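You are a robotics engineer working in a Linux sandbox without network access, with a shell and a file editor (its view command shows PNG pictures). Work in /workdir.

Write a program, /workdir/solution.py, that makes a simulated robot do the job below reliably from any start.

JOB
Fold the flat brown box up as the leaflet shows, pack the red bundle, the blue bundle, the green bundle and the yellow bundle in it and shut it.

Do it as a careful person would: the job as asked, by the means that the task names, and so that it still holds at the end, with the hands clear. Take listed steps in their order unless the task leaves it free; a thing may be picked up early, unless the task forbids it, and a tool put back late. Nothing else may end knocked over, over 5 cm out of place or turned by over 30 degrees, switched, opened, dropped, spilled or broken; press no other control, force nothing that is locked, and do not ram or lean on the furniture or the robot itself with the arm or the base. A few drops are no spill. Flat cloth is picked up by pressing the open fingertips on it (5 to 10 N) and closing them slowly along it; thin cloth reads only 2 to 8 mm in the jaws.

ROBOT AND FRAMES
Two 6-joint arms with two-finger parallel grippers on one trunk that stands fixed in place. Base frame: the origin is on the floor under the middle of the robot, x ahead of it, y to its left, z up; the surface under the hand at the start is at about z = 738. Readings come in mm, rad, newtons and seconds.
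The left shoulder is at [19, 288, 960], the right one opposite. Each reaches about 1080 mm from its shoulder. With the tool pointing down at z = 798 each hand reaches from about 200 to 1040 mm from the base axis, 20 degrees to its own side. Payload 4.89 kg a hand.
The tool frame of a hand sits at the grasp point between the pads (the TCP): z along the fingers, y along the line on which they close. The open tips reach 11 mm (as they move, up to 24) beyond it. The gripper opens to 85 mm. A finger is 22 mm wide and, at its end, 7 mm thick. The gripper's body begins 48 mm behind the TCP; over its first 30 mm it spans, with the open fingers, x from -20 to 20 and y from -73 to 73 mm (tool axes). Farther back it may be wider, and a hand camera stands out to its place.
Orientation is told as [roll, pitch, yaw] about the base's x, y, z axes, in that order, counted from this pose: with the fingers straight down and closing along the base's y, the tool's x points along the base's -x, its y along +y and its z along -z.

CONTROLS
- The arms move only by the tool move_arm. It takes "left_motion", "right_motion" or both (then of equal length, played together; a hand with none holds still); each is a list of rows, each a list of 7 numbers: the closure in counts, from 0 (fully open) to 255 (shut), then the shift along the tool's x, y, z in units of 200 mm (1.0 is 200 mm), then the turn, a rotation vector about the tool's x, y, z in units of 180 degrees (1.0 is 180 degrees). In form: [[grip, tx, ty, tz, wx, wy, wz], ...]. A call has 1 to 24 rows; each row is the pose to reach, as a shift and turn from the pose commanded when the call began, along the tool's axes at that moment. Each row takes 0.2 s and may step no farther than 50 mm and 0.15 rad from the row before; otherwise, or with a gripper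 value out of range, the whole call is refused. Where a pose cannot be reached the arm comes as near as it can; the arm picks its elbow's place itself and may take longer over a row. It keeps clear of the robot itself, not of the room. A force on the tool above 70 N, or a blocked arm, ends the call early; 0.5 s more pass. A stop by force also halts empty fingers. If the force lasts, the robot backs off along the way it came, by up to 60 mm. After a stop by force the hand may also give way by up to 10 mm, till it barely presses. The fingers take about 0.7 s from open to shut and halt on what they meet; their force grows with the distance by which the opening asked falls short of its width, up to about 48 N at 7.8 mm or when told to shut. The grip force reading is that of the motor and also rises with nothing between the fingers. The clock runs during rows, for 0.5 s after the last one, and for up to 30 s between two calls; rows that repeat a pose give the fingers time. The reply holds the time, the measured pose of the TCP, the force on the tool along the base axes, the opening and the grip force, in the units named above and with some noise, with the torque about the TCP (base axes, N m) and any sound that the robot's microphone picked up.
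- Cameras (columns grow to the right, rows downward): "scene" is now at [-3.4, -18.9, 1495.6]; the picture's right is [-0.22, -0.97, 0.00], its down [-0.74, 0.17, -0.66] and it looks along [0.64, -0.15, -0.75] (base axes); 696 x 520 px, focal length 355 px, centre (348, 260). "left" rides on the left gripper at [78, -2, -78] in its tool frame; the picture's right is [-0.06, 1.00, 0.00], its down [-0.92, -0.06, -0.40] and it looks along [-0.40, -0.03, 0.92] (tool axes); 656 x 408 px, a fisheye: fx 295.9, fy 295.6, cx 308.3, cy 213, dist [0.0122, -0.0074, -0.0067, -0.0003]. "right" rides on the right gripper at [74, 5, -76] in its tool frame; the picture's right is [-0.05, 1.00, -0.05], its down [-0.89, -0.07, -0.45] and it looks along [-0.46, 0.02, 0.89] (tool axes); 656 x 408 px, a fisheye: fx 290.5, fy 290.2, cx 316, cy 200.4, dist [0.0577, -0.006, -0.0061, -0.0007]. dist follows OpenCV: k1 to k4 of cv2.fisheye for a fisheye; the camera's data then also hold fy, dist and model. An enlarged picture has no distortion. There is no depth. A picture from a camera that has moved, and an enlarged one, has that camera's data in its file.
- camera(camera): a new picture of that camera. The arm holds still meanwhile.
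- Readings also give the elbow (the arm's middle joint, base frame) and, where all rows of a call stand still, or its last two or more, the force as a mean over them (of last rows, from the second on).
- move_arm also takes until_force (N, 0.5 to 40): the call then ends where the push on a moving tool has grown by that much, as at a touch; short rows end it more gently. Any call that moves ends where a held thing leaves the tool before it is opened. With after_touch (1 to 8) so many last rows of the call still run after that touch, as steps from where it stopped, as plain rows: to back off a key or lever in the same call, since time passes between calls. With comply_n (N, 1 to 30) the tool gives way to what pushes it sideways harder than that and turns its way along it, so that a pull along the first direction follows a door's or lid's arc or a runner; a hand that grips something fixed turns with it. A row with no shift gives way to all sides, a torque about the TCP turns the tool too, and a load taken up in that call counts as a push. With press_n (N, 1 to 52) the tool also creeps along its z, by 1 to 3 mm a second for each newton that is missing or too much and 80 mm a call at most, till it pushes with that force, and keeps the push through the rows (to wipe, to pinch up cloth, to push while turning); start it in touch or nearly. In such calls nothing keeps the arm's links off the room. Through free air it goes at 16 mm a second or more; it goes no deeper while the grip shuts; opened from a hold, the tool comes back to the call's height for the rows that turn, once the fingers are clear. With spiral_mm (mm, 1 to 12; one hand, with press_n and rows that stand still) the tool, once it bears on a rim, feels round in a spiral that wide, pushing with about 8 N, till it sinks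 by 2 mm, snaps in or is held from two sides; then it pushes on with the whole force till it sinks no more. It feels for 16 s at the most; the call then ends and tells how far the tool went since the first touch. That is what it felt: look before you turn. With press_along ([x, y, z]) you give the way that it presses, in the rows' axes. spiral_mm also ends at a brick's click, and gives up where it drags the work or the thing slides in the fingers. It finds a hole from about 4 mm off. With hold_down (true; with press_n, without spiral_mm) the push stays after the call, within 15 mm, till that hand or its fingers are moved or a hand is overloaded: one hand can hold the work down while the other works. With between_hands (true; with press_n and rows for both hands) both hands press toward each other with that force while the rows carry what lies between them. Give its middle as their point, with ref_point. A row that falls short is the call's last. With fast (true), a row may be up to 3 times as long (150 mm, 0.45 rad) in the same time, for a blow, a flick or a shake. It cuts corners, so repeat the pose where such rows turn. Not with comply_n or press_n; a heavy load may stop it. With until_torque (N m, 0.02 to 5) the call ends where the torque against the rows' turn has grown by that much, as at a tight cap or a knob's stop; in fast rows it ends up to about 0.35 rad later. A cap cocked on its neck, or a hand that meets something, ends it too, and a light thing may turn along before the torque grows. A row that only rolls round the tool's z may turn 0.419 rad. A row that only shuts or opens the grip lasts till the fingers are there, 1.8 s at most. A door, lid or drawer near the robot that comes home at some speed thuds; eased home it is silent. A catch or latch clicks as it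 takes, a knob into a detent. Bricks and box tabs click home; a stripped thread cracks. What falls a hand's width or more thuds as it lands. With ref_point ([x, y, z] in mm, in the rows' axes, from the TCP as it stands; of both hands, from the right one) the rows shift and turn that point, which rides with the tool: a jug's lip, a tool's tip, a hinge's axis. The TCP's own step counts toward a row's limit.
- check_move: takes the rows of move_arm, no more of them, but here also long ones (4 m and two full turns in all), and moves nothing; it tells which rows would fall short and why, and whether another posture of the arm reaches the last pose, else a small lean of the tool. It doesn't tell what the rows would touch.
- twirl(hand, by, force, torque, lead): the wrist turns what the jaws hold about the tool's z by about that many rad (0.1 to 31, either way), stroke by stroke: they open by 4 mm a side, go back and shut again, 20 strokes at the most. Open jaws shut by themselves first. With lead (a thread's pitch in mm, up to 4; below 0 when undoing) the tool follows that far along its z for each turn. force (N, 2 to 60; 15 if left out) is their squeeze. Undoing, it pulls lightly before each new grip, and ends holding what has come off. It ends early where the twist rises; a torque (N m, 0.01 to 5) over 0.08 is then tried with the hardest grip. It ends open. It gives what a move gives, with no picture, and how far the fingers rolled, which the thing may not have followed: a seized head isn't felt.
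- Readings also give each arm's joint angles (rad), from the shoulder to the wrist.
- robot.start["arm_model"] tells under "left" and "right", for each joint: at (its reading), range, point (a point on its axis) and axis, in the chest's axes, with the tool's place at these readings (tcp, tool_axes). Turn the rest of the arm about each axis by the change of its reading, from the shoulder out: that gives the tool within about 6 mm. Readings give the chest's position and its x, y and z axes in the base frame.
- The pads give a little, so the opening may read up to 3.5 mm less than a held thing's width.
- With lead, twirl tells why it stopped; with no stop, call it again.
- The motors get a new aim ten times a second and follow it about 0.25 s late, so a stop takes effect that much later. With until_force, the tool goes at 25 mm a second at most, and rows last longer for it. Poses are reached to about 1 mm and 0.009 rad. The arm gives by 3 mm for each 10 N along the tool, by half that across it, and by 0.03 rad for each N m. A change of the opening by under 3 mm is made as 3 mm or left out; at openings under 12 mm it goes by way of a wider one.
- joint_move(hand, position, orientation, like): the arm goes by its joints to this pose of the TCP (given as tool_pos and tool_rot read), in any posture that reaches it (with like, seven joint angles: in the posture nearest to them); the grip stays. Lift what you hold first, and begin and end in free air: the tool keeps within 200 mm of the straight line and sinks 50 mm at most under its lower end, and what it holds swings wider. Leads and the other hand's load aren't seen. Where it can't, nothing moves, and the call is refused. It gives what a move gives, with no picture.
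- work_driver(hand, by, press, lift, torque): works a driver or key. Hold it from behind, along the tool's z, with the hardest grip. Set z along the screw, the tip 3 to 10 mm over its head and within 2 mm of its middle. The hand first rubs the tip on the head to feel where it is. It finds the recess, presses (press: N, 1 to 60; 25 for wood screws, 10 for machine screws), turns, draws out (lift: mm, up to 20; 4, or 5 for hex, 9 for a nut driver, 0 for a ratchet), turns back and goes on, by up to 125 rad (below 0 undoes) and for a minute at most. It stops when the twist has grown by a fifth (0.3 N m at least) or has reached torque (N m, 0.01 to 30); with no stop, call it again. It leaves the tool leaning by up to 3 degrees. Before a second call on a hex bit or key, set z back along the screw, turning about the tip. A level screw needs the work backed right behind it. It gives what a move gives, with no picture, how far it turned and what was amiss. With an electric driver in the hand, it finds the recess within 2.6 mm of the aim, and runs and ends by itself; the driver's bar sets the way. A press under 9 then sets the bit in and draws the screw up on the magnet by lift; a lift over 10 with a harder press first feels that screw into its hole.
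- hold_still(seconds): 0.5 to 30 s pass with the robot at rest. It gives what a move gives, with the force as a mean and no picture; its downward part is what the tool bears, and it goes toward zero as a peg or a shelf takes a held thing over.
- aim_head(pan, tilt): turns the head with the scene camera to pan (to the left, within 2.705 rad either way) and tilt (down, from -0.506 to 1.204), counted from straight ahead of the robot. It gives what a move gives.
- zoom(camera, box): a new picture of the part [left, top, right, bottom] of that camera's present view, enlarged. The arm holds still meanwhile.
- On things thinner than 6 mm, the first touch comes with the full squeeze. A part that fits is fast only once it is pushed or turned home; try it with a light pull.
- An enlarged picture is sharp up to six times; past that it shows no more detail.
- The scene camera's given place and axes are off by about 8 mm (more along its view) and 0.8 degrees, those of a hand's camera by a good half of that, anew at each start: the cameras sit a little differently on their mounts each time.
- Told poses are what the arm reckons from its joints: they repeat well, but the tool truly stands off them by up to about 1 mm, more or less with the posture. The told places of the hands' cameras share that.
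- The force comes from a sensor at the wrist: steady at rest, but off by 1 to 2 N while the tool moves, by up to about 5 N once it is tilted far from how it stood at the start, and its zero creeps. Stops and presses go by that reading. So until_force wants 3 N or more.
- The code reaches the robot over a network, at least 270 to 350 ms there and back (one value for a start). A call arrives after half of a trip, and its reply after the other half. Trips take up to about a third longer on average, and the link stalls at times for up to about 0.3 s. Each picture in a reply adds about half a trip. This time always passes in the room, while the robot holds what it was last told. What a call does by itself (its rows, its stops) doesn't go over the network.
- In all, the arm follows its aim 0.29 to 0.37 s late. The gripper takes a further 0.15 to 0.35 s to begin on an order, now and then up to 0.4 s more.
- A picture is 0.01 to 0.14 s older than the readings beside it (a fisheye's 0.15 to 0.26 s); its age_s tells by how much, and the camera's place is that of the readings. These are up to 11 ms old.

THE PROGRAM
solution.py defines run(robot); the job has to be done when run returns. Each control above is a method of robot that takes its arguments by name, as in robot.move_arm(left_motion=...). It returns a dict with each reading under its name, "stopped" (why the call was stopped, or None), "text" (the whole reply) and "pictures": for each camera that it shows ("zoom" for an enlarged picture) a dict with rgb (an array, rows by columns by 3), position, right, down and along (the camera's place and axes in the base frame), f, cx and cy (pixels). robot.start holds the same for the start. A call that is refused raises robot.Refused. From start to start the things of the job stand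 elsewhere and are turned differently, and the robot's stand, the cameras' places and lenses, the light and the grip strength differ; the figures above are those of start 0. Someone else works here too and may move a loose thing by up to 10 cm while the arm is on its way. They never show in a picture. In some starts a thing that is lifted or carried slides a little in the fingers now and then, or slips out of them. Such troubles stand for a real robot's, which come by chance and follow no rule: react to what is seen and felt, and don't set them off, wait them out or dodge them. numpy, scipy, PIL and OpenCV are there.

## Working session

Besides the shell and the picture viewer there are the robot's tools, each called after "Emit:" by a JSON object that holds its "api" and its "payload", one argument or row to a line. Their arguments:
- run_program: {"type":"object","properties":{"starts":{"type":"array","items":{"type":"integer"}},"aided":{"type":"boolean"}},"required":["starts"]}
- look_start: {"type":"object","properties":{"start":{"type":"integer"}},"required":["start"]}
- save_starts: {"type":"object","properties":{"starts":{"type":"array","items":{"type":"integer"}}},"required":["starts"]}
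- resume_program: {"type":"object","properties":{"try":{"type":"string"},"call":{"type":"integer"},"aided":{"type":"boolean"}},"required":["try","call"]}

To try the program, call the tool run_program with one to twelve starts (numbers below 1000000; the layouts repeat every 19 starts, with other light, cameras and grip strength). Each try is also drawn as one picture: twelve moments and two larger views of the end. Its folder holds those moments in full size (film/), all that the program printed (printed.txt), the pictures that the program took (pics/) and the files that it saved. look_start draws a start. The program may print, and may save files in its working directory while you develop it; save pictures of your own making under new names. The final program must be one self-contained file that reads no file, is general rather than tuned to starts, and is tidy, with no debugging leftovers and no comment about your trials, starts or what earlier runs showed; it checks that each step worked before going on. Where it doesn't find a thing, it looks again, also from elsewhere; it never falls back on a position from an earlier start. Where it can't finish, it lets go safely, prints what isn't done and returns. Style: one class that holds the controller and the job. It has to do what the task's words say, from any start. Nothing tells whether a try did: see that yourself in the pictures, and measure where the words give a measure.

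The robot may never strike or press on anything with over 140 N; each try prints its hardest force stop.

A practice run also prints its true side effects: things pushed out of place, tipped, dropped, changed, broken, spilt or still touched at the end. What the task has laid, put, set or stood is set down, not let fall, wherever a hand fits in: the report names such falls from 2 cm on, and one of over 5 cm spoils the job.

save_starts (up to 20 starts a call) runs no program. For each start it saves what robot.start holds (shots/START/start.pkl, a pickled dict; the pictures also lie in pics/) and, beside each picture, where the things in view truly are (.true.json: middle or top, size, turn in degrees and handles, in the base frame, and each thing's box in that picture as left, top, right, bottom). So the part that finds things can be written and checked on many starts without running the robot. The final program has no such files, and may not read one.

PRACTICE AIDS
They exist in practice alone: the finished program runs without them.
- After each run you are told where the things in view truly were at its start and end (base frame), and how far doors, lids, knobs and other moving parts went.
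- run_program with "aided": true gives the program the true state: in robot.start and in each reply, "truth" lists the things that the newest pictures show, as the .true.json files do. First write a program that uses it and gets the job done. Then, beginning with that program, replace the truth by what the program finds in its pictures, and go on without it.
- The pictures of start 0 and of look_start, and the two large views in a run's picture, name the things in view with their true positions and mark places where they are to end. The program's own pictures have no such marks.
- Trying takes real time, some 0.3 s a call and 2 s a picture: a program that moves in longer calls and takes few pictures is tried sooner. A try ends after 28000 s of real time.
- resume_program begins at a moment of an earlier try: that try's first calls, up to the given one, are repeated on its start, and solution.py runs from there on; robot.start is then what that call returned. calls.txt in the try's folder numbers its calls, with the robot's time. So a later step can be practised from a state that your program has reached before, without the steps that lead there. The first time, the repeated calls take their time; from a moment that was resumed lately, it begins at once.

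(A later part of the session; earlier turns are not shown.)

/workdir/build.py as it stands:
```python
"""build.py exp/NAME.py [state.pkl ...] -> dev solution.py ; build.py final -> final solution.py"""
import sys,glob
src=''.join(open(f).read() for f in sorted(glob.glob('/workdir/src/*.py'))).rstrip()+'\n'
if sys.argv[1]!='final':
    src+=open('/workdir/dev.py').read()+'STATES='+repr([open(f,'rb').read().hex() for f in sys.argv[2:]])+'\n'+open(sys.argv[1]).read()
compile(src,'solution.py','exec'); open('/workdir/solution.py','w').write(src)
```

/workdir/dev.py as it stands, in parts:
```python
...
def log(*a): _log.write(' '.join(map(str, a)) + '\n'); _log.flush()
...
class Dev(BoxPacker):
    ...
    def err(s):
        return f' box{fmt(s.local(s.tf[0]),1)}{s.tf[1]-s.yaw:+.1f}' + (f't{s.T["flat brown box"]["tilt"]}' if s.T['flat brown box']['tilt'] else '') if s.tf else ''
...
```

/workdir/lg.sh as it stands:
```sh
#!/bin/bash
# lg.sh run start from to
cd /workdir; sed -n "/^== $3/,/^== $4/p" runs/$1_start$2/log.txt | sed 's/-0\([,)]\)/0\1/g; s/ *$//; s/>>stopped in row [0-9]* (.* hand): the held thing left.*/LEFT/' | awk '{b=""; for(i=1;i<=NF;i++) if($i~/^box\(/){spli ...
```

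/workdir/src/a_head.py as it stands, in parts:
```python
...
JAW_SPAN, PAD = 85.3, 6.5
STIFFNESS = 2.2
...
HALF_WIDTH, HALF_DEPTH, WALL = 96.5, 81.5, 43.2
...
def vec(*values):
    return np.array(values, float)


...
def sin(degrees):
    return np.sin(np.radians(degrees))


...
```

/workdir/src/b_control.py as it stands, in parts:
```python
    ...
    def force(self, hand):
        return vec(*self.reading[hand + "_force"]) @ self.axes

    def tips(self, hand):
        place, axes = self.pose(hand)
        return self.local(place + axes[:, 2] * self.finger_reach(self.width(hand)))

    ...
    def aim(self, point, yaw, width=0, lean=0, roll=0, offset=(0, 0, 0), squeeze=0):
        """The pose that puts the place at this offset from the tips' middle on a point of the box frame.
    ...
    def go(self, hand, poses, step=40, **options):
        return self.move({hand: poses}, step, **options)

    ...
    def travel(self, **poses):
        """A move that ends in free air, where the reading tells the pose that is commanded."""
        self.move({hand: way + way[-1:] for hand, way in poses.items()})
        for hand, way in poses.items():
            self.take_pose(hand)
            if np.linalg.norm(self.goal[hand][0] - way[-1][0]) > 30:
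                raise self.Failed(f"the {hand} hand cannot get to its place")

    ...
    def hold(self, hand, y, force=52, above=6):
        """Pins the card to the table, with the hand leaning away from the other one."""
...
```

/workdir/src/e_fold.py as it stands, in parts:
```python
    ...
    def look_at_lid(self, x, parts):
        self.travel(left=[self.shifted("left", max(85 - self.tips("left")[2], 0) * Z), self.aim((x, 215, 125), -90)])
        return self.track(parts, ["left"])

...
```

```bash
cd /workdir && cat src/f_pack.py src/g_run.py dev.py
```

```text
    # ------------------------------------------------------------------ packing

    def over_bundle(self, colour, height, width=44):
        """The right hand's pose over a bundle. Near the table's end it leans, to keep the arm off the wall."""
        middle, heading = self.bundles[colour]
        yaw = (heading - self.yaw + 110) % 180 - 110
        lean = -np.clip((175 - (middle - self.corner) @ turn(Z, self.table_yaw)[:, 1]) / 5.5, 0, 24)
        height += max(0, abs(sin(lean)) * (27 * abs(cos(yaw)) + 11 * abs(sin(yaw))) - 4)
        return self.aim(self.local(middle) + height * Z, yaw, width, lean)

    def sight_bundle(self, colour):
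        """Looks with the right hand. Returns how far the bundle lies from where it was thought to be."""
        found = self.find_bundles(self.picture("right"))
        if colour not in found:
            return None
        (old, old_heading), (new, new_heading) = self.bundles.get(colour, found[colour]), found[colour]
        self.bundles[colour] = found[colour]
        return np.linalg.norm(new - old) + 40 * abs(sin(new_heading - old_heading))

    def seek_bundle(self, colour):
        for x, y in ((60, -220), (30, -20), (170, -330), (0, -340), (150, -120)):
            self.travel(right=[self.shifted("right", 60 * Z), self.aim((x, y, 230), 0, JAW_SPAN)])
            if self.sight_bundle(colour) is not None:
                return
        raise self.Failed(f"the {colour} bundle is not to be seen")

    def pick(self, colour):
        """Returns whether the bundle is in the hand."""
        if colour not in self.bundles:
            self.seek_bundle(colour)
        for height in (120, 60, 60, 60):
            self.travel(right=[self.over_bundle(colour, height)])
            miss = self.sight_bundle(colour)
            if miss is None:
                self.seek_bundle(colour)
                return False
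            if height < 100 and miss < 6:
                break
        self.go("right", [self.over_bundle(colour, 50)])
        self.go("right", [self.over_bundle(colour, 6)] * 2, 10, until_force=6)
        self.go("right", [self.shifted("right", 2.5 * Z, 19)] * 4)
        self.lift("right", 36)
        if self.has_bundle():
            return True
        self.travel(right=[self.shifted("right", 80 * Z, 44)])
        return False

    def has_bundle(self):
        return self.width("right") > 21

    def put(self, x, final_x):
        """Carries the bundle low over the table, lifts it over the front wall and sets it down in the box."""
        axes = self.axes.T @ self.goal["right"][1]
        lean = np.degrees(np.arcsin(axes[2, 0]))

        def at(*point):
            return self.aim(point, -90, 27, lean, squeeze=8)

        start = self.tips("right")
        edge = (x, -165) if start[1] < -165 else start[:2]
        self.travel(right=[at(*edge, start[2]), at(*edge, 75), at(x, -120, 75)])
        self.find_tray()
        self.go("right", [at(x, 4, 75), at(x, 4, 66)])
        if self.has_bundle():
            self.go("right", [at(x, 4, 5)] * 2, 10, until_force=7)
            self.go("right", [self.shifted("right", vec(final_x - x, 0, 1))] * 2, 6)
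        self.go("right", [self.shifted("right", 0 * Z, self.width("right") + 7)] * 4)
        self.travel(right=[self.shifted("right", 60 * Z), self.aim((0, 0, 110), -90, JAW_SPAN)])

    def find_tray(self):
        shot = self.picture("right")
        self.fit_box([shot], ("tray",), (14, 7, 3))
        return shot

    def is_packed(self, colour):
        found = self.find_bundles(self.find_tray())
        if colour not in found:
            return False
        middle, heading = self.bundles[colour] = found[colour]
        x, y, _ = self.local(middle)
        return abs(x - PLACES[colour][1]) < 8 and -14 < y < 24 and abs(cos(heading - self.yaw)) < 0.25

    def pack(self):
        self.travel(right=[self.aim((0, 0, 110), -90, JAW_SPAN)])
        self.find_tray()
        for colour, place in PLACES.items():
            for _ in range(6):
                if self.pick(colour):
                    del self.bundles[colour]
                    self.put(*place)
                    if self.is_packed(colour):
                        break
            else:
                raise self.Failed(f"the {colour} bundle is not in the box")

    # ------------------------------------------------------------------ shutting

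    def shut_lid(self):
        """The left hand swings the lid down while the right, planted on the front wall, shoehorns the flap in."""
        def on_lid(back, lid, radius=100, gap=13):
            hinge = vec(0, HALF_DEPTH, CARD / 2) + turn(X, back) @ (WALL * Y)
            return self.aim(hinge + turn(X, back + lid) @ vec(0, radius, -gap), 90, 40, -55, offset=11 * Z)

        def horn(lean, height=37, y=-79):
            return self.aim((0, y, height), 0, 0, lean, offset=-PAD * Y)

        self.travel(right=[self.aim((0, -80, 120), 0), horn(58, 90), horn(58, 54)], left=[on_lid(33, 0, 200)])
        self.go("right", [horn(58)] * 2, 3)
        self.travel(left=[on_lid(33, 0, 122)])
        self.go("left", [on_lid(back, 0, 140 - back * 4 / 9) for back in range(40, 91, 10)]
                + [on_lid(90, lid) for lid in range(12, 63, 10)], 25)
        self.go("right", [horn(lean) for lean in range(52, 15, -4)])
        self.move({"left": [on_lid(90, lid) for lid in (64, 66, 68)], "right": [horn(16), horn(17), horn(19)]})
        self.move({"left": [on_lid(90, lid) for lid in (70, 72, 74)], "right": [horn(22), horn(25), horn(28)]})
        self.move({"left": [on_lid(90, lid) for lid in (76, 78, 80)], "right": [horn(31), horn(35), horn(40)]})
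        self.go("right", [horn(58)])
        self.go("left", [on_lid(90, 88)] + [on_lid(90, 90, gap=8)] * 2, 4)
        self.wait(10)
        self.travel(right=[horn(58, 56), horn(50, 110, -130)], left=[on_lid(90, 90, gap=70)])

    def is_shut(self):
        """Looks along the lid from behind: nothing may stand up above the front wall."""
        self.travel(left=[self.aim((0, 130, 110), 90, JAW_SPAN, -60), self.aim((0, 130, 60), 90, JAW_SPAN, -62)],
                    right=[self.aim((0, -200, 200), 0)])
        self.wait(8)
        shot = self.picture("left")
        lid, above = (np.median(self.sample(shot["warmth"], self.project(shot, self.world(self.grid(spot, 60, 2, 2)))))
                      for spot in (vec(0, -20, 46), vec(0, -71, 57)))
        return lid - above > 0.15

    def shut(self):
        self.shut_lid()
        if not self.is_shut():
            raise self.Failed("the lid does not stay shut")

    # ------------------------------------------------------------------ the job

    def let_go(self):
        """Opens the hands where they are and takes them up."""
        for hand in HANDS:
            self.take_pose(hand)
            width = min(self.width(hand) + 12, JAW_SPAN)
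            rise = max(180 - self.tips(hand)[2], 0)
            try:
                self.go(hand, [self.shifted(hand, 0 * Z, width)] * 4 + [self.shifted(hand, rise * Z, width)], 15)
            except (self.Failed, self.robot.Refused) as trouble:
                print(f"The {hand} hand is not clear: {trouble}")

    def run(self):
        steps = [("laying the box ready", self.lay_ready), ("the side walls", self.fold_sides),
                 ("the ears", self.fold_ears), ("the front wall", self.fold_front),
                 ("the back wall and the flap", self.fold_back), ("the wings", self.fold_wings),
                 ("raising the lid", self.raise_lid), ("packing", self.pack), ("shutting the lid", self.shut)]
        for number, (_, step) in enumerate(steps):
            try:
                step()
            except (self.Failed, self.robot.Refused) as trouble:
                self.let_go()
                print(f"Stopped: {trouble}. Not done: {', '.join(name for name, _ in steps[number:])}.")
                return
        print("The box is folded, packed and shut.")


def run(robot):
    BoxPacker(robot).run()

import json, pickle, traceback
np.set_printoptions(precision=1, suppress=True, linewidth=200)
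_log = open('log.txt', 'w')
def log(*a): _log.write(' '.join(map(str, a)) + '\n'); _log.flush()
def fmt(v, d=0): return '(' + ','.join(f'{x:.{d}f}' for x in v) + ')'
SHORT = {'right side':'fs','left side':'ns','right front ear':'ffe','left front ear':'nfe','right back ear':'fbe','left back ear':'nbe','front wall':'fw','wall top':'top','inner wall':'iw','back wall':'bw','lid':'lid','lid flap':'flap','right lid wing':'fwing','left lid wing':'nwing'}
class Dev(BoxPacker):
    def __init__(s, robot):
        s.n = 0; s.T = {}; s.ang = {}; s.fresh = set(); s.shots = []; s.tf = None
        super().__init__(robot); s.note(robot.start)
    def note(s, r):
        s.fresh = set(); o = ''
        for t in r.get('truth') or []:
            n = t['name'].replace('flat brown box ', ''); old = s.T.get(n); s.T[n] = t; s.fresh.add(n)
            if n in SHORT and abs(t['now'] - s.ang.get(SHORT[n], 0)) >= 2: s.ang[SHORT[n]] = round(t['now']); o += f' {SHORT[n]}={t["now"]:.0f}'
            if ('bundle' in n or n == 'leaflet') and old and np.linalg.norm(np.subtract(old['centre'], t['centre'])) > 2: o += f' {n.split()[0]}{fmt(s.local(vec(*t["centre"])))}'
        s.tf = s.true_frame()
        return o
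    def true_frame(s):
        if 'flat brown box' not in s.fresh: return None
        M = {'right side': (96.5, 0), 'left side': (-96.5, 0), 'front wall': (0, -81.5), 'back wall': (0, 81.5)}
        A = [(0, 0)]; B = [s.T['flat brown box']['centre'][:2]]
        for n, m in M.items():
            if n in s.fresh: A.append(m); B.append(s.T[n]['pivot'][:2])
        if 'lid' in s.fresh and abs(s.ang.get('bw', 0)) < 3 and abs(s.ang.get('lid', 0)) < 3:
            A += [(0, 124.6), (0, 201)]; B += [s.T['lid']['pivot'][:2], s.T['lid']['centre'][:2]]
        if len(A) < 3: return vec(*B[0], s.T['flat brown box']['foot_top_z'][0]), s.T['flat brown box']['yaw']
        A = np.array(A) @ [1, 1j]; B = np.array(B) @ [1, 1j]
        e = np.vdot(A - A.mean(), B - B.mean()); e /= abs(e); c = B.mean() - e * A.mean()
        return vec(c.real, c.imag, s.T['flat brown box']['foot_top_z'][0]), np.degrees(np.angle(e))
    def err(s):
        return f' box{fmt(s.local(s.tf[0]),1)}{s.tf[1]-s.yaw:+.1f}' + (f't{s.T["flat brown box"]["tilt"]}' if s.T['flat brown box']['tilt'] else '') if s.tf else ''
    def call(s, control, **k):
        s.n += 1; r = super().call(control, **k); o = s.note(r)
        if control in ('move_arm', 'hold_still'):
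            if control == 'move_arm': s.hs = [h for h in HANDS if h + '_motion' in k]
            x = [l for l in r['text'].split('\n') if not l.startswith(('time_s', 'left_', 'right_', 'chest', 'head', 'left joints allow', 'right joints allow', 'stopped in', 'stops so far'))]
            st = r['stopped'] or ''
            log(f' {s.n}', *[f'{h[0]}{fmt(s.tips(h))}F{fmt(s.force(h))}w{s.width(h):.0f}' for h in s.hs], o + s.err(), 'touch' if 'as much' in st else ('>>' + st[:90] if st else ''), '>>' + ' / '.join(x)[:200] if x else '')
        return r
    def prepare(s, shot, camera):
        s.shots.append(dict(n=s.n, shot=shot, camera=camera, state=s.state(), true=s.tf, ang=dict(s.ang), T={n: t for n, t in s.T.items() if 'bundle' in n}))
        return super().prepare(shot, camera)
    def fit_box(s, shots, parts, *a, **k):
        n = super().fit_box(shots, parts, *a, **k); log('  fit', [p['camera'][0] for p in shots], n, s.err()); return n
    def search_box(s, *a, **k):
        q = super().search_box(*a, **k); log(f'  search {q:.2f}', s.err()); return q
    def find_bundles(s, shot):
        f = super().find_bundles(shot)
        log('  bundles', *[c[0] + (fmt((m - s.T[c + ' bundle']['centre'])[:2] @ turn(Z, h)[:2, :2]) + f'{(h - s.T[c + " bundle"]["yaw"]) % 180 - 90:+.0f}' if c + ' bundle' in s.T else fmt(s.local(m)[:2])) for c, (m, h) in f.items()])
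        return f
    def state(s):
        return pickle.dumps({k: getattr(s, k) for k in ('goal', 'mounts', 'centre', 'yaw', 'axes', 'corner', 'table_yaw', 'bundles', 'clicks', 'n', 'ang')})
    def snap(s, name, p=(0, 0, 40), half=170):
        if not hasattr(s, 'wide'): s.wide = s.picture('scene')
        z = s.close_up(s.wide, s.world(vec(*p) + half * np.array([X * .8, -X * .8, Y, -Y]))); cv2.imwrite(f's_{s.n:03d}{name}.png', z['rgb'][:, :, ::-1])
    def stage(s, name, *a):
        log('==', name, *a, 'call', s.n, 't', s.reading['time_s']); open(f'state_{s.n}.pkl', 'wb').write(s.state())
        r = getattr(s, name)(*a)
        if r is not None: log('  ->', r)
def run(robot):
    s = Dev(robot)
    try:
        for st in STATES:
            d = pickle.loads(bytes.fromhex(st))
            if all(np.linalg.norm(d['goal'][h][0] - s.pose(h)[0]) < 15 for h in HANDS): s.__dict__.update(d); log('resumed'); break
        main(s)
    except Exception: log('EXC', traceback.format_exc()[-500:])
    log('END call', s.n, 't', s.reading['time_s'], s.ang); open(f'state_{s.n}.pkl', 'wb').write(s.state())
    pickle.dump(s.shots, open('shots.pkl', 'wb'))
```

```bash
cd /workdir && ./lg.sh 055 41 fold_front fold_back 150 | head -40; echo; ./lg.sh 054 44 fold_front fold_back 150 | head -32
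```

```text
== fold_front call 95 t 245.6
96 r(0,-181,80)F(1,1,0)w0 
fit ['l'] [68] box(-0.2,1.6,0.3)-0.0
98 r(0,-186,9)F(0,0,0)w0 
99 r(1,-184,0)F(-2,-9,16)w0 
100 r(1,-178,0)F(-1,-9,16)w0 
101 r(1,-176,0)F(-2,-12,16)w0 
102 r(1,-175,0)F(-2,-20,15)w0 
103 r(1,-162,31)F(0,-14,7)w0 iw=26 top=19 
104 r(1,-162,31)F(0,-13,7)w0 
105 r(0,-187,31)F(0,0,-1)w0 iw=10 top=6 
106 r(1,-175,31)F(-2,-1,7)w34 yellow(23,-246,30) 
fit ['l'] [36] box(-0.5,1.4,0.3)+0.1
108 r(-1,-144,27)F(-1,-4,1)w34 yellow(22,-257,14) iw=15 top=11 fw=5 
109 r(-1,-127,55)F(-1,-2,-1)w34 iw=20 top=16 fw=22 
110 r(-1,-92,79)F(1,-3,2)w34 fw=54 ffe=83 fs=84 nfe=84 ns=86 
111 r(-1,-43,78)F(-1,-6,3)w34 iw=22 top=21 fw=92 ffe=102 nfe=107 
112 r(-1,-43,78)F(-1,-6,3)w34 
113 r(-1,-171,42)F(-1,-1,2)w34 iw=11 top=9 fw=51 ffe=81 nfe=83 
114 r(-1,-74,54)F(-2,-3,6)w34 top=28 iw=24 fw=92 ffe=104 nfe=110 fs=80 ns=83 
115 r(-1,-66,35)F(-2,2,10)w35 top=46 iw=77 fw=88 ffe=90 nfe=90 fs=83 
116 r(0,-72,30)F(1,5,13)w20 iw=101 fs=85 ns=85 
117 r(-1,-68,25)F(-1,1,3)w28 top=44 iw=97 
118 r(-1,-68,7)F(-1,3,1)w29 iw=109 
119 r(-1,-70,6)F(3,10,-1)w23 iw=115 
120 r(-2,-72,7)F(-1,1,0)w17 iw=122 fw=90  LEFT
121 r(-1,-73,10)F(-1,1,1)w16 top=46 fs=87 ns=87  LEFT
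122 r(0,-74,11)F(1,6,-3)w16 
123 r(0,-76,11)F(1,8,0)w9 top=56 
124 r(0,-76,11)F(-1,9,2)w9 
125 r(0,-78,10)F(1,3,1)w16 
126 r(0,-79,69)F(0,0,-1)w30 iw=72 top=30 fw=53 ffe=84 nfe=85 
127 r(0,-79,54)F(1,0,1)w0 iw=80 
128 r(0,-76,46)F(-3,1,21)w0 iw=90 top=33 ffe=87 fs=89 ns=89 
129 r(0,-78,69)F(0,0,0)w0 iw=72 top=30 ffe=84 fs=86 
EXC t recent call last):
File "solution.py", line 918, in run
main(s)
~~~~^^^
File "solution.py", line 925, in main

== fold_front call 103 t 257.9
104 r(0,-179,80)F(0,0,0)w0 box(1.4,0.7,-0.1)-0.3
fit ['l'] [94] box(0.6,0.4,-0.1)-0.1
106 r(0,-186,6)F(-1,0,0)w0 
107 r(0,-176,1)F(0,-13,5)w0 
108 r(1,-163,32)F(-1,-12,5)w0 iw=18 top=27 
109 r(1,-163,32)F(-1,-11,5)w0 
110 r(1,-187,31)F(-1,0,0)w0 iw=5 top=10 
111 r(0,-175,29)F(-1,0,0)w34 
fit ['l'] [35] box(0.4,0.5,-0.1)-0.2
113 r(0,-146,30)F(-2,-10,3)w34 iw=14 top=22 
114 r(1,-128,58)F(-1,-6,1)w34 iw=17 top=30 fw=16 
115 r(1,-93,81)F(-1,-4,2)w34 top=38 fw=44 ns=86 
116 r(1,-42,81)F(0,-1,3)w34 fw=85 fs=84 nfe=89 ffe=89 
117 r(1,-42,81)F(0,-1,3)w34 iw=14 fw=87 
118 r(0,-171,44)F(-1,0,0)w34 iw=6 top=19 fw=48 ffe=81 nfe=82 
119 r(1,-73,56)F(-1,-3,3)w34 top=39 iw=14 fw=91 nfe=96 ffe=94 
120 r(1,-68,35)F(0,-1,5)w34 top=92 iw=18 fs=90 ns=90 
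121 r(1,-74,29)F(-1,-1,2)w19 top=97 iw=49 fw=89 nfe=90 ffe=90  LEFT
122 r(1,-74,29)F(0,2,7)w19 
123 r(0,-69,27)F(1,-1,3)w29 top=93 iw=41 
124 r(0,-69,10)F(-1,1,3)w29 iw=53 top=97 
125 r(0,-72,10)F(-1,3,0)w23 iw=65 top=94 
126 r(1,-75,11)F(-3,1,0)w16 iw=96 top=74  LEFT
127 r(1,-75,11)F(2,1,-2)w16 
128 r(1,-78,11)F(3,1,-2)w9 iw=109 top=71 
129 r(1,-78,11)F(1,0,2)w9 
130 r(0,-78,9)F(-1,0,0)w16 iw=102 top=77 
131 r(0,-79,70)F(0,0,0)w30 
132 r(0,-78,54)F(-1,1,0)w0 
133 r(1,-77,46)F(-5,-1,21)w0 top=85 iw=94  >>heard: click, click
134 r(0,-78,70)F(-1,0,-1)w0 
```

```bash
cd /workdir && ./lg.sh 055 43 fold_sides fold_ears 130 | head -70; ./lg.sh 055 39 fold_front fold_back 130 | head -60
```

```text
== fold_sides call 27 t 61.0
28 r(1,-6,110)F(-1,-1,0)w40 
29 r(0,-4,15)F(-1,-2,0)w40 
30 r(0,-5,11)F(-1,-1,1)w40  touch
31 r(0,-5,10)F(-8,-3,51)w41 
32 l(50,215,125)F(0,1,0)w0 
fit ['l'] [102] box(0.0,-0.3,0.4)-0.1
34 l(154,-2,9)F(0,0,0)w0 
35 l(151,-2,0)F(3,0,11)w0 
36 l(144,-2,0)F(17,0,7)w0 
37 l(143,-2,0)F(24,-2,6)w0 
38 l(120,-2,29)F(0,1,0)w0 
39 l(120,-2,29)F(0,1,0)w0 
40 l(154,-2,32)F(0,0,0)w0 
41 l(49,215,124)F(0,0,1)w0 
fit ['l'] [102] box(0.5,-0.3,0.4)-0.1
43 l(153,-2,9)F(0,0,1)w0 
44 l(151,-2,0)F(4,0,11)w0 
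45 l(144,-2,0)F(23,-2,5)w0 
46 l(143,-2,0)F(30,-3,3)w0 
47 l(119,-2,29)F(0,0,0)w0 fs=6 
48 l(119,-2,30)F(0,0,1)w0 
49 l(154,-2,32)F(0,0,0)w0 
50 l(51,214,126)F(0,0,0)w0 
fit ['l'] [103] box(0.3,-0.3,0.4)+0.0
52 l(154,-1,9)F(0,0,0)w0 
53 l(151,-2,0)F(5,0,9)w0 
54 l(150,-2,5)F(43,-4,10)w0 fs=13 
55 l(123,-2,35)F(9,1,10)w0 fs=68 
56 l(123,-2,35)F(8,1,10)w0 
57 l(153,-2,32)F(-1,0,0)w0 fs=36 
58 l(48,215,125)F(0,1,0)w0 
fit ['l'] [101] box(0.4,-0.1,0.4)+0.1
60 l(119,35,85)F(0,1,0)w56 
61 l(120,36,3)F(0,1,1)w56 
62 l(41,35,23)F(6,0,14)w56 fs=143 fbe=-16 ffe=-16 
63 l(40,35,22)F(4,0,12)w56 fs=146 fbe=-28 ffe=-28 
64 l(89,35,33)F(-1,1,0)w56 fs=86 fbe=-12 ffe=-12 
65 l(-49,215,124)F(0,0,0)w0 
fit ['l'] [105] box(-0.1,-0.2,0.4)-0.0
67 l(-152,-2,9)F(0,0,1)w0 
68 l(-149,-3,-2)F(-1,1,0)w0 
69 l(-145,-2,-2)F(-15,0,1)w0 
70 l(-127,-2,32)F(-7,3,2)w0 ns=56 
71 l(-126,-2,33)F(-7,3,2)w0 
72 l(-155,-2,33)F(0,0,0)w0 ns=28 
73 l(-50,215,125)F(-1,1,0)w0 
fit ['l'] [107] box(-0.1,-0.0,0.4)-0.0
75 l(-118,34,87)F(0,1,1)w56 
76 l(-119,34,5)F(0,1,1)w56 
77 l(-38,34,24)F(-10,1,16)w57 ns=145 nbe=-21 nfe=-21 
78 l(-37,35,22)F(-5,1,10)w57 ns=150 nbe=-42 nfe=-42 
79 l(-88,34,35)F(0,1,0)w56 ns=88 nbe=-20 nfe=-20 
== fold_ears call 79 t 192.6
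== fold_front call 163 t 379.8
164 r(-1,-180,79)F(0,-1,0)w0 
fit ['l'] [57] box(1.1,0.7,-0.2)-0.1
166 r(0,-186,9)F(0,0,1)w0 
167 r(1,-182,0)F(0,-4,11)w0 
168 r(1,-177,0)F(-1,-10,11)w0 
169 r(1,-176,0)F(-2,-16,11)w0 
170 r(0,-158,28)F(0,0,1)w0 top=4 
171 r(0,-158,29)F(0,0,0)w0 
172 r(1,-187,31)F(0,0,0)w0 
fit ['l'] [48] box(0.2,0.5,-0.2)-0.1
174 r(0,-186,9)F(0,-1,0)w0 
175 r(2,-182,0)F(1,-5,12)w0 
176 r(3,-180,0)F(-1,-27,12)w0 box(0.8,3.4,-0.2)-0.1
177 r(2,-162,31)F(4,-10,6)w0 iw=27 top=25 
178 r(2,-162,31)F(3,-10,6)w0 
179 r(1,-187,31)F(0,0,0)w0 iw=11 top=9 
180 r(1,-176,29)F(3,0,1)w34 
fit ['l'] [38] box(1.1,0.7,-0.2)-0.3
182 r(0,-143,28)F(3,-3,1)w34 iw=16 top=14 fw=6 
183 r(0,-126,57)F(3,-2,-1)w34 iw=20 top=19 fw=24 
184 r(0,-92,80)F(2,-3,1)w34 fw=55 fs=84 nfe=84 ffe=83 ns=85 
185 r(0,-42,79)F(2,-4,3)w34 iw=23 top=24 fw=91 nfe=93 ffe=92 
186 r(0,-42,79)F(3,-4,3)w34 
187 r(0,-171,44)F(4,0,2)w34 iw=12 top=11 fw=51 nfe=83 ffe=82 
188 r(0,-73,56)F(1,-4,5)w34 iw=25 top=29 fw=91 nfe=97 ffe=95 box(1.5,-0.4,-0.2)-0.4
189 r(1,-67,35)F(2,0,7)w34 top=73 iw=39 fs=87 ns=87 
190 r(0,-74,28)F(-1,0,3)w20 top=97 iw=47 nfe=90 ffe=90 fs=90 ns=90  LEFT
191 r(1,-74,28)F(2,1,3)w20 
192 r(0,-70,27)F(1,-2,3)w29 top=91 iw=41 
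193 r(0,-69,11)F(1,-1,4)w29 iw=51 top=97 
194 r(0,-73,11)F(0,-1,2)w22 iw=65 top=94 fw=89 
195 r(0,-76,11)F(1,-3,-1)w17 top=78 iw=90 
196 r(0,-79,12)F(0,-3,-3)w9 top=71 iw=109 
197 r(0,-79,12)F(-1,-3,5)w9 
198 r(0,-78,9)F(0,0,1)w16 iw=102 top=76 
199 r(0,-78,71)F(0,0,0)w30 
200 r(0,-78,54)F(0,0,1)w0 
201 r(0,-76,46)F(-4,-1,21)w0 top=87 iw=92  >>heard: click, click
202 r(0,-77,70)F(0,0,0)w0 
== fold_back call 202 t 465.6
```

```bash
cd /workdir && ./lg.sh 055 43 fold_ears fold_back 130 | sed -n '19,60p'; ./lg.sh 055 41 fold_ears fold_front 130 | tail -14
```

```text
97 l(1,25,10)F(-7,1,52)w41 
fit ['l', 'r'] [94, 98] box(-0.8,0.1,0.4)+0.1
100 r(-150,-131,20)F(-1,-1,1)w0 
101 r(-94,-87,22)F(0,-2,0)w42 nfe=100 ns=92 
102 r(-88,-48,21)F(0,-1,0)w24 nfe=154 ns=88 
103 r(-81,-109,79)F(0,0,0)w42 nfe=82 ns=81 
104 r(-90,-49,70)F(0,-1,0)w42 ns=89 
105 r(-79,-109,80)F(0,0,-1)w42 
106 r(150,-128,20)F(0,0,0)w0 
107 r(93,-88,22)F(1,-2,0)w42 ffe=97 fs=92 
108 r(88,-48,22)F(1,0,0)w24 ffe=154 fs=87 
109 r(81,-109,80)F(1,0,0)w42 ffe=82 fs=80 
110 r(89,-50,70)F(1,0,-1)w42 fs=87 
111 r(80,-110,80)F(0,0,-1)w42 
== fold_front call 111 t 274.7
112 r(0,-180,81)F(1,0,-1)w0 
fit ['l'] [96] box(0.1,-0.7,0.4)-0.1
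114 r(1,-187,8)F(0,-1,0)w0 
115 r(1,-182,0)F(0,-4,13)w0 
116 r(1,-178,0)F(0,-19,14)w0 
117 r(2,-165,31)F(0,-14,7)w0 iw=27 top=17 
118 r(2,-165,31)F(0,-13,7)w0 
119 r(0,-187,31)F(0,0,0)w0 iw=10 top=4 
120 r(0,-175,29)F(-1,-2,-1)w34 
fit ['l'] [37] box(1.0,-0.6,0.4)-0.0
122 r(0,-143,28)F(0,-3,-2)w34 iw=17 top=10 fw=8 
123 r(-1,-127,57)F(0,-3,-2)w34 iw=20 top=13 fw=26 
124 r(0,-92,80)F(0,-4,-1)w34 fw=58 nfe=85 fs=85 ns=86 ffe=84 
125 r(0,-43,80)F(-1,-5,3)w34 iw=26 top=21 fw=91 nfe=98 ffe=96 
126 r(0,-42,80)F(-1,-5,3)w34 
127 r(0,-171,44)F(-1,-1,0)w34 iw=12 top=9 fw=51 nfe=83 ffe=82 
128 r(0,-73,56)F(-1,-5,4)w34 iw=26 top=28 fw=92 nfe=105 ffe=102 fs=82 ns=83 
129 r(0,-67,38)F(-1,-2,8)w34 top=42 iw=73 nfe=96 ffe=95 
130 r(0,-74,31)F(0,-3,10)w20 iw=104 fw=90 nfe=91 ffe=91 fs=85 ns=85 
131 r(-1,-69,27)F(-1,-3,3)w30 iw=94 
132 r(0,-69,10)F(0,-2,2)w30 iw=103 
133 r(0,-73,10)F(0,-3,0)w22 iw=119 top=40 
134 r(0,-77,11)F(-2,-4,-2)w14 iw=122 top=49 fs=87 ns=87 
135 r(0,-79,11)F(-2,-5,-4)w9 top=56 
136 r(0,-79,10)F(-4,-7,3)w9 
137 r(0,-77,9)F(1,2,1)w16 iw=118 top=52 
138 r(-1,-78,70)F(0,-1,0)w30 iw=71 top=30 fw=52 nfe=85 ffe=85 
fit ['l', 'r'] [39, 98] box(0.4,-0.1,0.3)-0.1
84 r(-150,-130,20)F(0,1,0)w0 
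85 r(-94,-88,22)F(0,-1,1)w42 nfe=94 ns=92 
86 r(-88,-49,22)F(1,0,0)w24 nfe=153 ns=87 
87 r(-81,-110,80)F(1,0,-1)w42 nfe=81 ns=82 
88 r(-89,-51,70)F(0,1,-1)w42 ns=90 
89 r(-80,-110,80)F(0,0,-1)w42 
90 r(151,-130,20)F(0,1,0)w0 
91 r(94,-89,22)F(0,-1,0)w42 ffe=94 fs=91 
92 r(87,-48,22)F(0,-1,0)w24 ffe=153 fs=88 
93 r(81,-111,80)F(0,0,0)w42 ffe=81 fs=79 
94 r(89,-50,70)F(0,0,0)w42 fs=86 
95 r(79,-111,80)F(0,0,0)w42 
== fold_front call 95 t 245.6
```

```bash
cd /workdir
cat > exp/p1.py <<'X'
def main(s):
    hinge, out, L = vec(HALF_WIDTH, -2, 0), X, WALL
    def fs(): return s.T['right side']['now']
    def trial(name, N, roll=0, width=0, off=None, yaw=-90, lean=0):
        off = -PAD if off is None else off
        def at(r, h): return s.aim(hinge + r * out + h * Z, yaw, width, lean, roll=roll, offset=off * out)
        s.travel(left=[at(L + 7, 40), at(L + 7, 9)])
        idle = s.force('left')
        z = -0.5 + (13 if width == 0 else 6.5) * sin(max(roll, 0)) + 11 * abs(sin(lean))
        s.go('left', [at(L + 7, z)] * 2 + [at(L + 2, z)], 5)
        d = 0
        for _ in range(3):
            lack = N - (s.force('left') - idle) @ out
            if lack > 1.5:
                d += lack / STIFFNESS; s.go('left', [at(L - d, z - 0.22 * d)] * 3, 4)
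        z -= 0.22 * d
        o = []
        for k in range(0, 9):
            s.go('left', [at(L - d, z + 1.5 * k)] * 2)
            F = s.force('left') - idle; t = s.tips('left')
            o.append(f'z{t[2]:.1f} a{fs():.1f} F{F[0]:.0f},{F[2]:.1f}')
            if F[0] < 2: break
        log('##', name, ' | '.join(o))
        s.go('left', [at(L + 9, 14), at(L + 9, 40)], 10)
        s.travel(left=[s.aim(hinge + (L - 9) * out + 30 * Z, -90)])
        s.go('left', [s.aim(hinge + (L - 9) * out + 1 * Z, -90)] * 3 + [s.aim(hinge + (L - 9) * out + 30 * Z, -90)], 10)
    trial('base', 12)
    trial('roll4', 12, 4)
    trial('roll8', 12, 8)
    trial('roll-4', 12, -4)
    trial('inner r4', 12, 5, 56, 28)
    trial('inner r10', 12, 10, 56, 28)
    trial('base20', 20)
X
python3 build.py exp/p1.py runs/055_start43/state_27.pkl; sed -i 's/^    hinge, out, L = vec(HALF_WIDTH, -2, 0), X, WALL/    s.hold("right", -5); s.look_at_lid(50, ("wings", "flap")); hinge, out, L = vec(HALF_WIDTH, -2, 0), X, WALL/' exp/p1.py; python3 build.py exp/p1.py runs/055_start43/state_27.pkl
```

```text
(no output)
```

Emit:
{"api": "resume_program", "payload": {
  "try": "055_start43",
  "call": 27,
  "aided": true
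}}

```text
start 43: the program ran to its end; ended at 235 s after 101 calls; force stops 0; side effects: flat box is still touched; picture: runs/056_start43/film.png
truly, at the start (base frame, mm): flat brown box middle [625.0, 21.0, 732.0], turned 8.0 degrees; red bundle middle [653.0, -383.0, 742.0], turned 166.0 degrees; flat brown box inside top [625.0, 23.0, 733.0], turned 8.0 degrees; blue bundle middle [521.0, -325.0, 742.0], turned 164.0 degrees; green bundle middle [636.0, -217.0, 742.0], turned -110.0 degrees; yellow bundle middle [752.0, -312.0, 742.0], turned -8.0 degrees; flat brown box back wall middle [610.0, 124.0, 732.0], turned to -0.0 degrees (shut 90.0, open 0.0); flat brown box right side middle [742.0, 38.0, 732.0], turned to 0.0 degrees (shut 90.0, open 0.0); flat brown box right back ear middle [727.0, 139.0, 732.0], turned to 0.0 degrees (shut 90.0, open 0.0); flat brown box front wall middle [639.0, -81.0, 732.0], turned to -0.0 degrees (shut 90.0, open 0.0); flat brown box left side middle [508.0, 5.0, 732.0], turned to 0.0 degrees (shut 90.0, open 0.0); flat brown box left back ear middle [494.0, 107.0, 732.0], turned to 0.0 degrees (shut 90.0, open 0.0); flat brown box lid middle [597.0, 221.0, 732.0], turned to 0.0 degrees (shut 90.0, open 0.0); flat brown box wall top middle [643.0, -106.0, 732.0], turned to -0.0 degrees (shut 90.0, open 0.0); flat brown box right front ear middle [756.0, -66.0, 732.0], turned to -0.0 degrees (shut 90.0, open 0.0); flat brown box right lid wing middle [704.0, 239.0, 732.0], turned to 0.0 degrees (shut 90.0, open 0.0)
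truly, at the end (base frame, mm): flat brown box middle [572.0, 21.0, 732.0], turned 2.0 degrees; flat brown box inside top [572.0, 22.0, 733.0], turned 2.0 degrees; blue bundle middle [521.0, -325.0, 742.0], turned 164.0 degrees; yellow bundle middle [752.0, -312.0, 742.0], turned -8.0 degrees; flat brown box right side middle [690.0, 24.0, 732.0], turned to 0.0 degrees (shut 90.0, open 0.0); flat brown box front wall middle [575.0, -83.0, 732.0], turned to 0.0 degrees (shut 90.0, open 0.0); flat brown box wall top middle [576.0, -108.0, 732.0], turned to 0.0 degrees (shut 90.0, open 0.0); flat brown box right front ear middle [693.0, -82.0, 732.0], turned to 0.1 degrees (shut 90.0, open 0.0); flat brown box right back ear middle [687.0, 126.0, 732.0], turned to 0.1 degrees (shut 90.0, open 0.0); flat brown box left side middle [454.0, 17.0, 732.0], turned to 0.0 degrees (shut 90.0, open 0.0); flat brown box back wall middle [569.0, 124.0, 732.0], turned to 0.0 degrees (shut 90.0, open 0.0); flat brown box inner wall middle [576.0, -132.0, 732.0], turned to 0.0 degrees (shut 90.0, open 0.0); flat brown box left front ear middle [457.0, -88.0, 732.0], turned to 0.0 degrees (shut 90.0, open 0.0); flat brown box left back ear middle [452.0, 120.0, 732.0], turned to 0.0 degrees (shut 90.0, open 0.0); flat brown box right lid wing middle [675.0, 227.0, 732.0], turned to 0.0 degrees (shut 90.0, open 0.0); leaflet middle [928.0, 34.0, 863.0], turned -85.0 degrees
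truly, parts that move: flat brown box back wall turns from 90 (shut) to 0 (open) degrees: -0 at the start, -0 to -0 on the way, 0 at the end; flat brown box right side turns from 90 (shut) to 0 (open) degrees: 0 at the start, 0 to 14.2 on the way, 0 at the end; flat brown box right back ear turns from 90 (shut) to 0 (open) degrees: 0 at the start, 0 to 0.1 on the way, 0.1 at the end; flat brown box front wall turns from 90 (shut) to 0 (open) degrees: -0 at the start, -0 to -0 on the way, 0 at the end; flat brown box left side turns from 90 (shut) to 0 (open) degrees: 0 at the start, 0 to 0 on the way, 0 at the end; flat brown box left back ear turns from 90 (shut) to 0 (open) degrees: 0 at the start, 0 to 0 on the way, 0 at the end; flat brown box lid turns from 90 (shut) to 0 (open) degrees: 0 at the start, 0 to 0 on the way, -0 at the end; flat brown box wall top turns from 90 (shut) to 0 (open) degrees: -0 at the start, -0 to -0 on the way, 0 at the end
```

```bash
cd /workdir && grep -E '^##|EXC|Error' runs/056_start43/log.txt
```

```text
## base z0.2 a0.0 F12,2.0 | z0.2 a0.0 F13,-0.1 | z1.9 a2.3 F13,-0.7 | z3.0 a4.1 F12,-1.6 | z4.3 a5.7 F12,-1.8 | z5.3 a7.1 F11,-1.5 | z7.1 a9.4 F12,-2.3 | z8.3 a0.0 F0,-1.0
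## roll4 z0.4 a-0.0 F11,0.6 | z0.6 a0.5 F12,-0.7 | z2.8 a-0.0 F0,2.5
## roll8 z3.1 a-0.0 F4,12.1 | z3.1 a-0.0 F3,10.5 | z3.2 a-0.0 F2,6.8
## roll-4 z0.6 a-0.0 F12,2.3 | z1.1 a0.8 F14,-0.7 | z2.3 a2.4 F12,-1.5 | z3.7 a4.3 F12,-2.0 | z4.6 a5.6 F11,-1.5 | z6.2 a8.0 F10,-2.2 | z7.7 a9.8 F11,-2.2 | z9.2 a0.0 F0,-0.5
## inner r4 z2.6 a0.2 F13,-1.1 | z4.4 a2.4 F14,-1.4 | z5.3 a4.0 F12,-1.7 | z6.5 a5.5 F12,-1.9 | z7.6 a6.9 F12,-2.3 | z9.7 a9.5 F11,-2.7 | z10.7 a10.9 F11,-3.1 | z12.2 a0.0 F0,-1.0
## inner r10 z5.5 a0.5 F12,0.0 | z7.3 a2.7 F13,-0.7 | z8.1 a4.0 F13,-1.0 | z10.1 a6.6 F12,-1.5 | z11.7 a8.6 F13,-1.0 | z12.5 a9.4 F11,-1.5 | z13.7 a11.0 F11,-2.5 | z15.2 a0.0 F1,-0.3
## base20 z0.3 a0.0 F20,1.1 | z1.7 a2.2 F21,0.3 | z3.0 a4.0 F18,0.3 | z4.6 a5.9 F20,0.3 | z5.8 a7.4 F18,0.2 | z6.6 a8.7 F17,0.1 | z8.3 a11.0 F17,-0.1 | z9.9 a13.1 F16,0.0 | z10.9 a14.2 F16,-1.5
```

```bash
cd /workdir
cat > exp/p2.py <<'X'
def main(s):
    s.hold("right", -5); s.look_at_lid(50, ("wings", "flap"))
    hinge, out, L = vec(HALF_WIDTH, -2, 0), X, WALL
    def fs(): return s.T['right side']['now']
    def trial(name, N, roll=0, width=0, off=None, step=9):
        off = -PAD if off is None else off
        def at(r, h): return s.aim(hinge + r * out + h * Z, -90, width, 0, roll=roll, offset=off * out)
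        s.travel(left=[at(L + 7, 40), at(L + 7, 40), at(L + 7, 9)])
        idle = s.force('left')
        z = -1.5 + 6.5 * sin(max(roll, 0))
        s.go('left', [at(L + 7, z)] * 2 + [at(L + 2, z)], 5)
        d = 0
        for _ in range(3):
            lack = N - (s.force('left') - idle) @ out
            if lack > 2 and d < N / 1.2:
                d += lack / STIFFNESS; s.go('left', [at(L - d, z - 0.22 * d)] * 3, 4)
        z -= 0.22 * d
        F = s.force('left') - idle; t = s.tips('left')
        o = f'd{d:.1f} x{t[0]+off-139.7:.1f} z{t[2]-off*sin(roll):.1f} a{fs():.1f} F{F[0]:.0f},{F[2]:.1f}'
        s.go('left', [at(L - d - 1, z + 13.5)] * 2, step)
        F = s.force('left') - idle; t = s.tips('left')
        log('##', name, N, step, o, f'-> z{t[2]-off*sin(roll):.1f} a{fs():.1f} F{F[0]:.0f},{F[2]:.1f}', s.err())
        s.go('left', [at(L + 2, z + 13.5), at(L + 9, 14), at(L + 9, 40)], 10)
        s.travel(left=[s.aim(hinge + (L - 9) * out + 30 * Z, -90)] * 3)
        s.go('left', [s.aim(hinge + (L - 9) * out + 1 * Z, -90)] * 3 + [s.aim(hinge + (L - 9) * out + 30 * Z, -90)], 10)
    for N in (14, 19, 25, 32):
        trial('inner7', N, 7, 56, 28, 3)
        trial('outer-4', N, -4, step=3)
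    trial('inner7', 22, 7, 56, 28, 7)
    trial('inner12', 22, 12, 56, 28, 7)
    trial('inner3', 22, 3, 56, 28, 7)
    trial('outer-4', 22, -4, step=7)
    trial('outer0', 22, 0, step=7)
X
python3 build.py exp/p2.py runs/055_start39/state_54.pkl
```

```text
(no output)
```

Emit:
{"api": "resume_program", "payload": {
  "try": "055_start39",
  "call": 54,
  "aided": true
}}

```text
start 39: the program ran to its end; ended at 337 s after 110 calls; force stops 0; side effects: flat box is still touched; picture: runs/057_start39/film.png
truly, at the start (base frame, mm): flat brown box middle [622.0, 85.0, 739.0], turned 1.0 degrees; red bundle middle [831.0, -104.0, 750.0], turned -21.0 degrees; flat brown box inside top [622.0, 86.0, 741.0], turned 1.0 degrees; blue bundle middle [681.0, -153.0, 750.0], turned 96.0 degrees; green bundle middle [676.0, -286.0, 750.0], turned -99.0 degrees; yellow bundle middle [621.0, -234.0, 750.0], turned -74.0 degrees; flat brown box lid middle [619.0, 286.0, 739.0], turned to 0.0 degrees (shut 90.0, open 0.0); flat brown box back wall middle [620.0, 188.0, 739.0], turned to -0.0 degrees (shut 90.0, open 0.0); flat brown box right lid wing middle [727.0, 291.0, 739.0], turned to 0.0 degrees (shut 90.0, open 0.0); flat brown box right back ear middle [738.0, 190.0, 739.0], turned to 0.0 degrees (shut 90.0, open 0.0); leaflet middle [879.0, 190.0, 871.0], turned -80.0 degrees; flat brown box lid flap middle [617.0, 379.0, 739.0], turned to 0.0 degrees (shut 90.0, open 0.0); flat brown box left lid wing middle [510.0, 287.0, 739.0], turned to 0.0 degrees (shut 90.0, open 0.0); flat brown box left back ear middle [503.0, 185.0, 739.0], turned to 0.0 degrees (shut 90.0, open 0.0); flat brown box right side middle [741.0, 87.0, 739.0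], turned to 0.0 degrees (shut 90.0, open 0.0); flat brown box left side middle [504.0, 82.0, 739.0], turned to 0.0 degrees (shut 90.0, open 0.0)
truly, at the end (base frame, mm): flat brown box middle [527.0, 66.0, 739.0], turned 11.0 degrees; red bundle middle [831.0, -104.0, 750.0], turned -21.0 degrees; flat brown box inside top [527.0, 68.0, 741.0], turned 11.0 degrees; flat brown box right side middle [643.0, 90.0, 742.0], turned to 6.6 degrees (shut 90.0, open 0.0); flat brown box front wall middle [548.0, -35.0, 740.0], turned to 0.1 degrees (shut 90.0, open 0.0); flat brown box wall top middle [553.0, -59.0, 740.0], turned to -0.0 degrees (shut 90.0, open 0.0); flat brown box right front ear middle [664.0, -14.0, 742.0], turned to 0.1 degrees (shut 90.0, open 0.0); flat brown box right back ear middle [622.0, 190.0, 742.0], turned to 0.4 degrees (shut 90.0, open 0.0); flat brown box left side middle [412.0, 43.0, 740.0], turned to 0.1 degrees (shut 90.0, open 0.0); flat brown box back wall middle [507.0, 167.0, 740.0], turned to 0.0 degrees (shut 90.0, open 0.0); flat brown box inner wall middle [558.0, -83.0, 740.0], turned to -0.0 degrees (shut 90.0, open 0.0); flat brown box left front ear middle [433.0, -61.0, 740.0], turned to 0.1 degrees (shut 90.0, open 0.0); flat brown box left back ear middle [391.0, 143.0, 740.0], turned to 0.1 degrees (shut 90.0, open 0.0); flat brown box right lid wing middle [593.0, 288.0, 740.0], turned to 0.0 degrees (shut 90.0, open 0.0); flat brown box lid middle [487.0, 263.0, 740.0], turned to -0.0 degrees (shut 90.0, open 0.0); leaflet middle [879.0, 190.0, 871.0], turned -80.0 degrees
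truly, parts that move: flat brown box lid turns from 90 (shut) to 0 (open) degrees: 0 at the start, 0 to 0 on the way, -0 at the end; flat brown box back wall turns from 90 (shut) to 0 (open) degrees: -0 at the start, -0 to -0 on the way, 0 at the end; flat brown box right lid wing turns from 90 (shut) to 0 (open) degrees: 0 at the start, 0 to 0 on the way, 0 at the end; flat brown box right back ear turns from 90 (shut) to 0 (open) degrees: 0 at the start, 0 to 0.4 on the way, 0.4 at the end; flat brown box lid flap turns from 90 (shut) to 0 (open) degrees: 0 at the start, 0 to 0 on the way, 0 at the end; flat brown box left lid wing turns from 90 (shut) to 0 (open) degrees: 0 at the start, 0 to 0 on the way, 0 at the end; flat brown box left back ear turns from 90 (shut) to 0 (open) degrees: 0 at the start, 0 to 0.1 on the way, 0.1 at the end; flat brown box right side turns from 90 (shut) to 0 (open) degrees: 0 at the start, 0 to 25.1 on the way, 6.6 at the end
```

```bash
cd /workdir && grep -E '^##|EXC|Error' $(ls -d runs/0*_start39 | tail -1)/log.txt
```

```text
## inner7 14 3 d7.0 x-0.7 z-0.1 a0.0 F14,0.8 -> z11.4 a15.5 F13,-1.7  box(0.6,-0.2,-0.2)-0.0
## outer-4 14 3 d7.4 x-1.1 z-0.3 a0.0 F14,1.7 -> z10.3 a0.6 F-0,0.1  box(0.8,-0.2,-0.2)+0.1
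## inner7 19 3 d8.9 x-1.4 z0.0 a0.3 F20,0.7 -> z11.9 a16.1 F17,-0.5  box(-0.0,-0.3,-0.2)+0.2
## outer-4 19 3 d9.5 x-2.0 z-0.1 a0.9 F19,1.5 -> z11.9 a16.9 F18,-0.4  box(-0.0,-0.3,-0.2)+0.2
## inner7 25 3 d11.8 x-2.4 z0.7 a2.7 F23,2.1 -> z12.9 a19.6 F20,1.5  box(-1.2,0.1,-0.2)+0.5
## outer-4 25 3 d13.1 x-3.0 z-0.2 a3.2 F25,3.5 -> z11.0 a19.6 F18,0.8  box(-2.2,0.1,-0.2)+0.5
## inner7 32 3 d19.1 x-7.6 z-0.7 a5.4 F29,2.0 -> z13.7 a25.1 F22,3.6  box(-5.9,-0.0,-0.2)+1.3
## outer-4 32 3 d15.1 x-2.8 z1.3 a6.4 F31,5.4 -> z13.9 a24.5 F24,6.1  box(-7.8,0.5,-0.2)+1.5
## inner7 22 7 d15.4 x-7.0 z-0.3 a6.4 F21,1.5 -> z12.7 a24.2 F17,1.7  box(-4.9,0.8,-0.2)+1.1
## inner12 22 7 d16.3 x-6.3 z0.2 a6.4 F22,4.0 -> z12.4 a23.1 F17,1.2  box(-4.9,0.8,-0.2)+1.1
## inner3 22 7 d14.2 x-6.1 z-0.1 a6.6 F21,5.2 -> z12.5 a24.3 F19,2.1  box(-4.9,0.8,-0.2)+1.1
## outer-4 22 7 d9.3 x-0.1 z0.8 a7.4 F22,2.9 -> z12.8 a24.7 F16,2.1  box(-5.3,0.9,-0.2)+1.1
## outer0 22 7 d9.5 x-0.5 z0.5 a6.9 F22,3.0 -> z12.6 a24.2 F15,0.9  box(-5.5,0.9,-0.2)+1.3
```

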